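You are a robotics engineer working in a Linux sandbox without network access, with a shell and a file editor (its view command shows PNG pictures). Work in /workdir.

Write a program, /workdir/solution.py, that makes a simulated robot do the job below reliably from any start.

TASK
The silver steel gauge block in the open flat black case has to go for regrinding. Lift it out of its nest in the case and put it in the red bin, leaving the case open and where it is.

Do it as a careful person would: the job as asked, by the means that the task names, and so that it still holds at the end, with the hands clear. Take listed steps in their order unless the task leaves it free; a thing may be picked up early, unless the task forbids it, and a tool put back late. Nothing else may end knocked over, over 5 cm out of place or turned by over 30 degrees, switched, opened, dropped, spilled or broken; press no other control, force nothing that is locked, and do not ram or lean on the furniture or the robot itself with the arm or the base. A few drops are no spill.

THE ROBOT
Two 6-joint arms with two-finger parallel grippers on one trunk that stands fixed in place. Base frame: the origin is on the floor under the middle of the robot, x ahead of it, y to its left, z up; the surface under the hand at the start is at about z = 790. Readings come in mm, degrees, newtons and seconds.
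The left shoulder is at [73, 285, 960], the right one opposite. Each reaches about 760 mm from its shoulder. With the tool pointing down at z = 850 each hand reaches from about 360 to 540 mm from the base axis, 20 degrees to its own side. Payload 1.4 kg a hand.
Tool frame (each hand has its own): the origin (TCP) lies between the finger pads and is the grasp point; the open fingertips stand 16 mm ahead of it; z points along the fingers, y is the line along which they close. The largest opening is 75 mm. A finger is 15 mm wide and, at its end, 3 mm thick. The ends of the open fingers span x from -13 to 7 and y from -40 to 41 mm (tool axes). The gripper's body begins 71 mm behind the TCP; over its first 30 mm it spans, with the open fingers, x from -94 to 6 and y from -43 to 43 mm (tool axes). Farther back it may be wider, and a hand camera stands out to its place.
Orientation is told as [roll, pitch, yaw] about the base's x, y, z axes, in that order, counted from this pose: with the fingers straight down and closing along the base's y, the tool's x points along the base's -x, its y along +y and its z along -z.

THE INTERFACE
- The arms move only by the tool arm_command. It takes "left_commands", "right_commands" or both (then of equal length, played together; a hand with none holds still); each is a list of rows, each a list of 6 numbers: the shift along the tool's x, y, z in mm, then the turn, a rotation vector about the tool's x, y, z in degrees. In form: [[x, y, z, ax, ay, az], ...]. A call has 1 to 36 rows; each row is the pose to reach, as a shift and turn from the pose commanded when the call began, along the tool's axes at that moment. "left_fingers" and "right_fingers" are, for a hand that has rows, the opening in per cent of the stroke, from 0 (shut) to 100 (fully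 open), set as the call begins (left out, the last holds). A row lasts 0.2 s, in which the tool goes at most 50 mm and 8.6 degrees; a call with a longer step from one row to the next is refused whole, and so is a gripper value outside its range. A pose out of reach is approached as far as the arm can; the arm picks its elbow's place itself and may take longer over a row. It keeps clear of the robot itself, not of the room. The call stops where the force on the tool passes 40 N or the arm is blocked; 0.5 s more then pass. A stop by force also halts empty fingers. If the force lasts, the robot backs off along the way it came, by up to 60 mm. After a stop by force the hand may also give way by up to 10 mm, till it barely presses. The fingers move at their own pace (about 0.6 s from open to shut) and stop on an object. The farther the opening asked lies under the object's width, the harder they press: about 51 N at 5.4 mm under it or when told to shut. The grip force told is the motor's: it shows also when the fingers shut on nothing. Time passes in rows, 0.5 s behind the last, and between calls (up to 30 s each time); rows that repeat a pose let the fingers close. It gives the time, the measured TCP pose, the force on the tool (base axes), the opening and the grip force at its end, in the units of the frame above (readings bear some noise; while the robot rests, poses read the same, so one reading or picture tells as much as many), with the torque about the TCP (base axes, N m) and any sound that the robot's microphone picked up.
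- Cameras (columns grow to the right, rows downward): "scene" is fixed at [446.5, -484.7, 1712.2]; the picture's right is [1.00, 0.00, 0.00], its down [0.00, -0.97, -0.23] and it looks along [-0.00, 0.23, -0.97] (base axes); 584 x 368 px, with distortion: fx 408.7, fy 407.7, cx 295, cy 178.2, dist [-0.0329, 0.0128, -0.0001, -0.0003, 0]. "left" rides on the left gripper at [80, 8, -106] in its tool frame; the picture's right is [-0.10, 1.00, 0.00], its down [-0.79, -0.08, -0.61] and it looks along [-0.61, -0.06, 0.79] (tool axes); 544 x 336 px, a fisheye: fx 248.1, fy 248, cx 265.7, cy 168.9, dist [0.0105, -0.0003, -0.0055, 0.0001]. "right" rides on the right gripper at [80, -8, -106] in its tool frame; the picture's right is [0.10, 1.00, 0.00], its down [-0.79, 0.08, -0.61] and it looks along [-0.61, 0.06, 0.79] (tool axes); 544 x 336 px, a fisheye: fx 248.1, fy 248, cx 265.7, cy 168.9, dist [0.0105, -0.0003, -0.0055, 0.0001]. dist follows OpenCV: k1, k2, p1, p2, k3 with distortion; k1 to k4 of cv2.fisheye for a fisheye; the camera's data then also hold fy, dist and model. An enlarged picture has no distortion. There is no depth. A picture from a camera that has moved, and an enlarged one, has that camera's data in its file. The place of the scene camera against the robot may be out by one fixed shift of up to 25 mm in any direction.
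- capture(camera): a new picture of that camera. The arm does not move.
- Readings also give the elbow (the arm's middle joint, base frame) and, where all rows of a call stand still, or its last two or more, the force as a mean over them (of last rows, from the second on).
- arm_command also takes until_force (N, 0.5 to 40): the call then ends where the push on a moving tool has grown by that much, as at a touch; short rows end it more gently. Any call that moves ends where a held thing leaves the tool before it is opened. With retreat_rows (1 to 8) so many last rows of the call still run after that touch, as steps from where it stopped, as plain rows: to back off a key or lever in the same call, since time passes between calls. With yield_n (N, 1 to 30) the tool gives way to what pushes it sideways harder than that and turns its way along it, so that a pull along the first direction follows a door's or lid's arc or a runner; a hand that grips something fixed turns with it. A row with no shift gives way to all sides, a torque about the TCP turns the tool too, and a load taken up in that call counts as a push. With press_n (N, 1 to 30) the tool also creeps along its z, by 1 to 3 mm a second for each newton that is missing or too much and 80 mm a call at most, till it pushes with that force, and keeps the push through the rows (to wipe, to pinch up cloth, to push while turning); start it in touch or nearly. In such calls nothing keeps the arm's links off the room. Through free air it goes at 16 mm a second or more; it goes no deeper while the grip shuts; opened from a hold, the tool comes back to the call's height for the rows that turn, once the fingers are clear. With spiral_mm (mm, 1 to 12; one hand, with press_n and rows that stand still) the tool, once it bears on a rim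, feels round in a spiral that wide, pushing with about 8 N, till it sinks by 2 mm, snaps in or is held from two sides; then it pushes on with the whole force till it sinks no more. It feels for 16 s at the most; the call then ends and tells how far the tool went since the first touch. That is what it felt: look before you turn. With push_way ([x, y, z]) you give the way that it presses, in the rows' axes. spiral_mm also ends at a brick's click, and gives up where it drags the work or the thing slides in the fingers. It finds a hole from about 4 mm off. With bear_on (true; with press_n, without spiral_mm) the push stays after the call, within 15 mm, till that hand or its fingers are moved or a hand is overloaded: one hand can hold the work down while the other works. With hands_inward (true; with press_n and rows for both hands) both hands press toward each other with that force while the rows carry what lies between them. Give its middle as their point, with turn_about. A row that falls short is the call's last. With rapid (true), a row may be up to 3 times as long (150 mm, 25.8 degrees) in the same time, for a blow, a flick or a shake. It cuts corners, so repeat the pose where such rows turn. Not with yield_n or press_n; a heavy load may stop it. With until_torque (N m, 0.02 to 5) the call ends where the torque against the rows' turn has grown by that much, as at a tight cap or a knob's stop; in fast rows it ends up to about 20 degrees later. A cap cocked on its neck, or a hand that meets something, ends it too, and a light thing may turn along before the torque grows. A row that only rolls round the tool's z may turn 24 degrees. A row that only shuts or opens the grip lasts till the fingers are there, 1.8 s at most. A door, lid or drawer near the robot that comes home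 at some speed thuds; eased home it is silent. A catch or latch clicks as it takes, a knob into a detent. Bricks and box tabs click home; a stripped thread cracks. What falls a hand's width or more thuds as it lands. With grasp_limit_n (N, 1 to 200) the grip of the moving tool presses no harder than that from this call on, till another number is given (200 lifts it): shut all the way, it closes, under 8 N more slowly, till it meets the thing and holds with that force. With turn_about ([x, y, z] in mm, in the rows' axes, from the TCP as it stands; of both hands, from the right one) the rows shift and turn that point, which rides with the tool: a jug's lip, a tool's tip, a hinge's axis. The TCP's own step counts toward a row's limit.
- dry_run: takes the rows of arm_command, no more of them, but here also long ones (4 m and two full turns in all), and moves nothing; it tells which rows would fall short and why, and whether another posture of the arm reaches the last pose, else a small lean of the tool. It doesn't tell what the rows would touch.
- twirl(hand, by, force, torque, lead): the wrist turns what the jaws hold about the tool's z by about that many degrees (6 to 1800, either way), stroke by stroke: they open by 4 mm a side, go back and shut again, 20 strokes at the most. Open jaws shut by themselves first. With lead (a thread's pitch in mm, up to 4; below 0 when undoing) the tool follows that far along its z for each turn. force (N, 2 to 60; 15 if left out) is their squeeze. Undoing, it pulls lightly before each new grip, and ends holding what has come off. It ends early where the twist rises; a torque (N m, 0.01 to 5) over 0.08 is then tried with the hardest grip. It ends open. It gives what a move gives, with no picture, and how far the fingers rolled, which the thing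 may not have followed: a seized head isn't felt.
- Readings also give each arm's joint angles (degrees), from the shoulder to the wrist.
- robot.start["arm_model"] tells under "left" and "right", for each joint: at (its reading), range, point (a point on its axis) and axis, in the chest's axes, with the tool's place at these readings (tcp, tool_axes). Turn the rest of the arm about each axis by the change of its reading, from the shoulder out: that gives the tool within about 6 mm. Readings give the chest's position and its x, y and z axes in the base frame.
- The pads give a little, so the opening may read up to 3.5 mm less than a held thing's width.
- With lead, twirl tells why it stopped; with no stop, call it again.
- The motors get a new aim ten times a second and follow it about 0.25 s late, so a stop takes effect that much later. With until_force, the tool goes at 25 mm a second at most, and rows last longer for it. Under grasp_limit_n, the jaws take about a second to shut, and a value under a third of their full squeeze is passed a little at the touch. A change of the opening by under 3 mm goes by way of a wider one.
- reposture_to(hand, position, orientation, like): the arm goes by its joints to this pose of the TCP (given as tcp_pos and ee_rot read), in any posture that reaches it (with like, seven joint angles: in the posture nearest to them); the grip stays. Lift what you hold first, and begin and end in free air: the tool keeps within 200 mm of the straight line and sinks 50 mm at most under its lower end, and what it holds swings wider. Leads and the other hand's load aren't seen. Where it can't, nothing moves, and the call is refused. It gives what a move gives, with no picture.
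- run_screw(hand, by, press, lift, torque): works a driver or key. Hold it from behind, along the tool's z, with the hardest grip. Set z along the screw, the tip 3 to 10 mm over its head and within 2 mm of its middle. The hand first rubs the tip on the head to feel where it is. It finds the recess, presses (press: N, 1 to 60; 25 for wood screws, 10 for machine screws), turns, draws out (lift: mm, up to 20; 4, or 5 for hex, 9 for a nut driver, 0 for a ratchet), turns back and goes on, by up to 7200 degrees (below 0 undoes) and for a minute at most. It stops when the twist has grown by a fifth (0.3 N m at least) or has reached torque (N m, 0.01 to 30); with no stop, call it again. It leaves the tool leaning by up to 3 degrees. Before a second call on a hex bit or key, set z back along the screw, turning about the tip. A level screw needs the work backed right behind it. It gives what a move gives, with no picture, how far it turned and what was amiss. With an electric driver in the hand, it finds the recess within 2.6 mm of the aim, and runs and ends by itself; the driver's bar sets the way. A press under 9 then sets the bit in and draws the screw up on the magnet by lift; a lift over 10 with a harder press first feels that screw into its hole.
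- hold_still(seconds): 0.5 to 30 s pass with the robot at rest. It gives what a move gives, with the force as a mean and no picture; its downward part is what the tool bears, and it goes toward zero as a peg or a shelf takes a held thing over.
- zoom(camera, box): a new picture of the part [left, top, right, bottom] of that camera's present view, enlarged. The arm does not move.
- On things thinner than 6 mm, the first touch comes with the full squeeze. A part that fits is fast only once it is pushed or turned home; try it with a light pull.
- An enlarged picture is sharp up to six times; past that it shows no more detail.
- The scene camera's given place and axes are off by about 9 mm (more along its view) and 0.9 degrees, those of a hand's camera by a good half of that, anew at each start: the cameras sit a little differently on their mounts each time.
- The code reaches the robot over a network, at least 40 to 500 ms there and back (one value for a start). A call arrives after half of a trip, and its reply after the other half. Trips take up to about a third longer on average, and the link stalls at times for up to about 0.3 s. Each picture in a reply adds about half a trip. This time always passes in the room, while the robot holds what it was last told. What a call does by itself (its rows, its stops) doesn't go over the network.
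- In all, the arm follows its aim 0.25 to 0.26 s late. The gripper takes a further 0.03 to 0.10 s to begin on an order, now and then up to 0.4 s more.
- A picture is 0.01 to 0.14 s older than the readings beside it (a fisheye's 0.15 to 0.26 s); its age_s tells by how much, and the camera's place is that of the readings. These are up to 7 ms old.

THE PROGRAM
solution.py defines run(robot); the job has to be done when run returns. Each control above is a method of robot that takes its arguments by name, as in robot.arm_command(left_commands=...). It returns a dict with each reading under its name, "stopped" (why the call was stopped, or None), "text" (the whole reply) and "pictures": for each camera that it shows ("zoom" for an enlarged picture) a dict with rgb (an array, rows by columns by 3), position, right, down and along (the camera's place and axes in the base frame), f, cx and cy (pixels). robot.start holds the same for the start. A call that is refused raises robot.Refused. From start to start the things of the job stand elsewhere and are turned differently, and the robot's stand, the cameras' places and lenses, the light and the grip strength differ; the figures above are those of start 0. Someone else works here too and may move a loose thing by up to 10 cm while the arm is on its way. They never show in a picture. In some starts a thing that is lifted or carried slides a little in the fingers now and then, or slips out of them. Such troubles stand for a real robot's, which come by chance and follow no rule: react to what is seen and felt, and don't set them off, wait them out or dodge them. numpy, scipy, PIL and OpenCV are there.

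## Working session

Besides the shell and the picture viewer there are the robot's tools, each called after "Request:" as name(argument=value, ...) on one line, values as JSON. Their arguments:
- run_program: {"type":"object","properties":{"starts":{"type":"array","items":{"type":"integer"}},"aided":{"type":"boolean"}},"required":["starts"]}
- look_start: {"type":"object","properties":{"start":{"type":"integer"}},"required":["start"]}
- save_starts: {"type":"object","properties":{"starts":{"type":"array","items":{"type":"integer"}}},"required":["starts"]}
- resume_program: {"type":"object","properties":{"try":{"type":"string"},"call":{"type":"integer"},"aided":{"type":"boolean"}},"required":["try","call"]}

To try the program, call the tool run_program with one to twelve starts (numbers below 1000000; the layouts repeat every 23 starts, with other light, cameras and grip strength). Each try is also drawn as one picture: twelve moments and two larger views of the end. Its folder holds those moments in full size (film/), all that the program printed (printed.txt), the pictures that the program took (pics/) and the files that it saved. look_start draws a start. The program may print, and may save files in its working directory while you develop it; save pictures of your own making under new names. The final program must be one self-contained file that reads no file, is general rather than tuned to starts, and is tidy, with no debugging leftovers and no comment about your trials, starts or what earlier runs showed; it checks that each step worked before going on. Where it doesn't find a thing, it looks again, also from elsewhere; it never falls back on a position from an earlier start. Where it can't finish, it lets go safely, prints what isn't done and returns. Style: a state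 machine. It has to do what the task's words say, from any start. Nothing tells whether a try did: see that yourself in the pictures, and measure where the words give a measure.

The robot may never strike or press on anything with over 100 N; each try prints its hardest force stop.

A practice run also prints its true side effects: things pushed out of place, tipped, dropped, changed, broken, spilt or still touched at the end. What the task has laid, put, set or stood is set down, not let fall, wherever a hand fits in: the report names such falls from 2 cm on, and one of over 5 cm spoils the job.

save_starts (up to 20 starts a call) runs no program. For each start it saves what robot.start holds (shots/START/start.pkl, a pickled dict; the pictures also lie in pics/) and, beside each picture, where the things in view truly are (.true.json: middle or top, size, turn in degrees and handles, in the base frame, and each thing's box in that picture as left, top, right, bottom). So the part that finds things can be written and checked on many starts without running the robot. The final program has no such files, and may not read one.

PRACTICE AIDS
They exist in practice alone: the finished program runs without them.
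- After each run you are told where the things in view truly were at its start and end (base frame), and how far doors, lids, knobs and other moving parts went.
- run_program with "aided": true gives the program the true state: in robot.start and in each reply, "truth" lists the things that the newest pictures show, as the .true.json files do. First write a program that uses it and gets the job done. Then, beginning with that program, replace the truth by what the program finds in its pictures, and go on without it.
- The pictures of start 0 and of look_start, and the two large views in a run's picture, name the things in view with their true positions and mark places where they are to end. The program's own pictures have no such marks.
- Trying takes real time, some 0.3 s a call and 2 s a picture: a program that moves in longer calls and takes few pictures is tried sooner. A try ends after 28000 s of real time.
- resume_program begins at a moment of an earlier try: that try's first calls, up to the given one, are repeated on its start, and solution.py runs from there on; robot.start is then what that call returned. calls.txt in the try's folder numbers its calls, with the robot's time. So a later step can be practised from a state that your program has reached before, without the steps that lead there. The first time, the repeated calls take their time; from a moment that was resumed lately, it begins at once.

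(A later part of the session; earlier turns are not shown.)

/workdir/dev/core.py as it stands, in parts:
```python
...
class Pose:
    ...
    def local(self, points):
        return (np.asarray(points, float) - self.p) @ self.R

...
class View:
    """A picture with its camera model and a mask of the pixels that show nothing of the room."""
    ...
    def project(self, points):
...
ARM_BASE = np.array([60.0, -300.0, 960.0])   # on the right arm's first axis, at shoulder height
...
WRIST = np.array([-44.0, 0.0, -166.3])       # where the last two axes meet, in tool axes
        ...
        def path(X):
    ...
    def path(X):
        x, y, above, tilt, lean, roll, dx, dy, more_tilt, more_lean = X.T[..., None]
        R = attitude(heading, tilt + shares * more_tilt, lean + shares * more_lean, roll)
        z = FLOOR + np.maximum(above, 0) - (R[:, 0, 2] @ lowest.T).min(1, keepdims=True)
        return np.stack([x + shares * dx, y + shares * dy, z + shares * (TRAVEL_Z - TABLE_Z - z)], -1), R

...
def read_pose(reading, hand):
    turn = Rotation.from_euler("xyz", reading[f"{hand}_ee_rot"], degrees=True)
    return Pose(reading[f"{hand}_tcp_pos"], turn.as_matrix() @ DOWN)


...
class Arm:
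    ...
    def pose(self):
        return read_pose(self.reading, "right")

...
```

View /tmp/a.png

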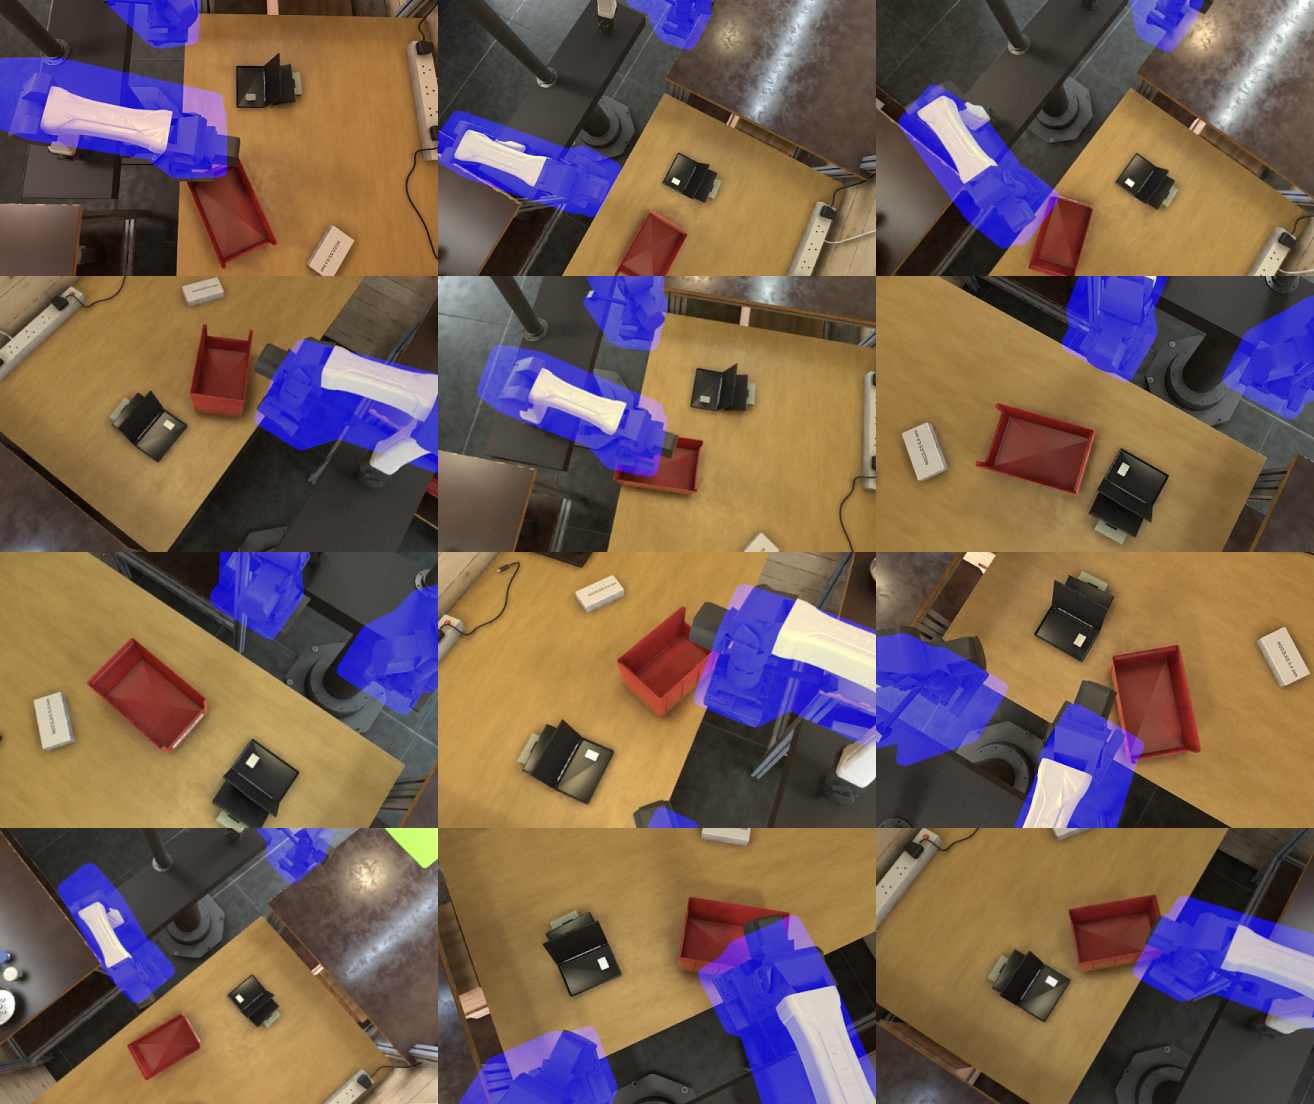

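```bash
cd /workdir && cat > dev/t10.py <<'EOF'
import sys,pickle,json,time; sys.path.insert(0,'dev')
from core import *
tiles=[]
for i in (0,3,7,8,10,30):
    s=pickle.load(open(f'shots/{i}/start.pkl','rb')); v=View(s['pictures']['scene']); tool=read_pose(s,'right')
    im=cv2.resize(np.clip(np.array(s['pictures']['scene']['rgb'])*1.6,0,255).astype(np.uint8),None,fx=3,fy=3,interpolation=cv2.INTER_CUBIC)
    w=tool(WRIST); out=w-ARM_BASE; out[2]=0; out/=np.linalg.norm(out)
    for d in (0,30,60,90):
        p=w+d*out; uv=(v.project(p)+.5)*3; r=30*v.focal[0]/v.pose.local(p)[2]*3
        cv2.circle(im,tuple(int(a) for a in uv),int(r) if d in(0,60) else 3,(0,255,0),1)
    for p in (tool([86,-8,-114]),tool([-94,43,-60]),tool([-94,-43,-60]),np.array(s['right_elbow'])):
        cv2.circle(im,tuple(int(a) for a in (v.project(p)+.5)*3),4,(255,0,0),-1)
    c=((v.project(w)+.5)*3).astype(int); im=np.pad(im,((230,230),(230,230),(0,0)))
    tiles.append(im[c[1]:c[1]+460,c[0]:c[0]+460])
cv2.imwrite('/tmp/a.png',np.vstack([np.hstack(tiles[k:k+3]) for k in (0,3)])[...,::-1])
print(s['arm_model']['right'])
EOF
python3 dev/t10.py
```

```text
{'at': [-1.61, 7.13, 0.0, 89.93, 82.35, 89.55, -2.16], 'range': [[-148.0, 173.0], [-88.0, 118.0], [0.0, 0.0], [2.0, 175.0], [-88.0, 88.0], [2.0, 178.0], [-118.0, 118.0]], 'point': [[60.0, -300.0, -40.9], [80.0, -300.5, 0.0], [80.0, -300.5, 0.0], [112.8, -301.5, 262.0], [363.2, -308.5, 291.4], [403.4, -309.7, 217.8], [364.3, -308.3, 182.1]], 'axis': [[0.0, 0.0, 1.0], [0.0282, 0.9996, 0.0], [0.0, 0.0, 0.0], [0.0282, 0.9996, 0.0], [0.0282, 0.9996, 0.0], [-0.9996, 0.0282, -0.0104], [0.0106, 0.0075, -0.9999]], 'slides': [False, False, False, False, False, False, False], 'tcp': [321.7, -307.7, 50.6], 'tool_axes': [[-0.9999, -0.0096, -0.0107], [-0.0097, 0.9999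, 0.0074], [0.0106, 0.0075, -0.9999]]}
```

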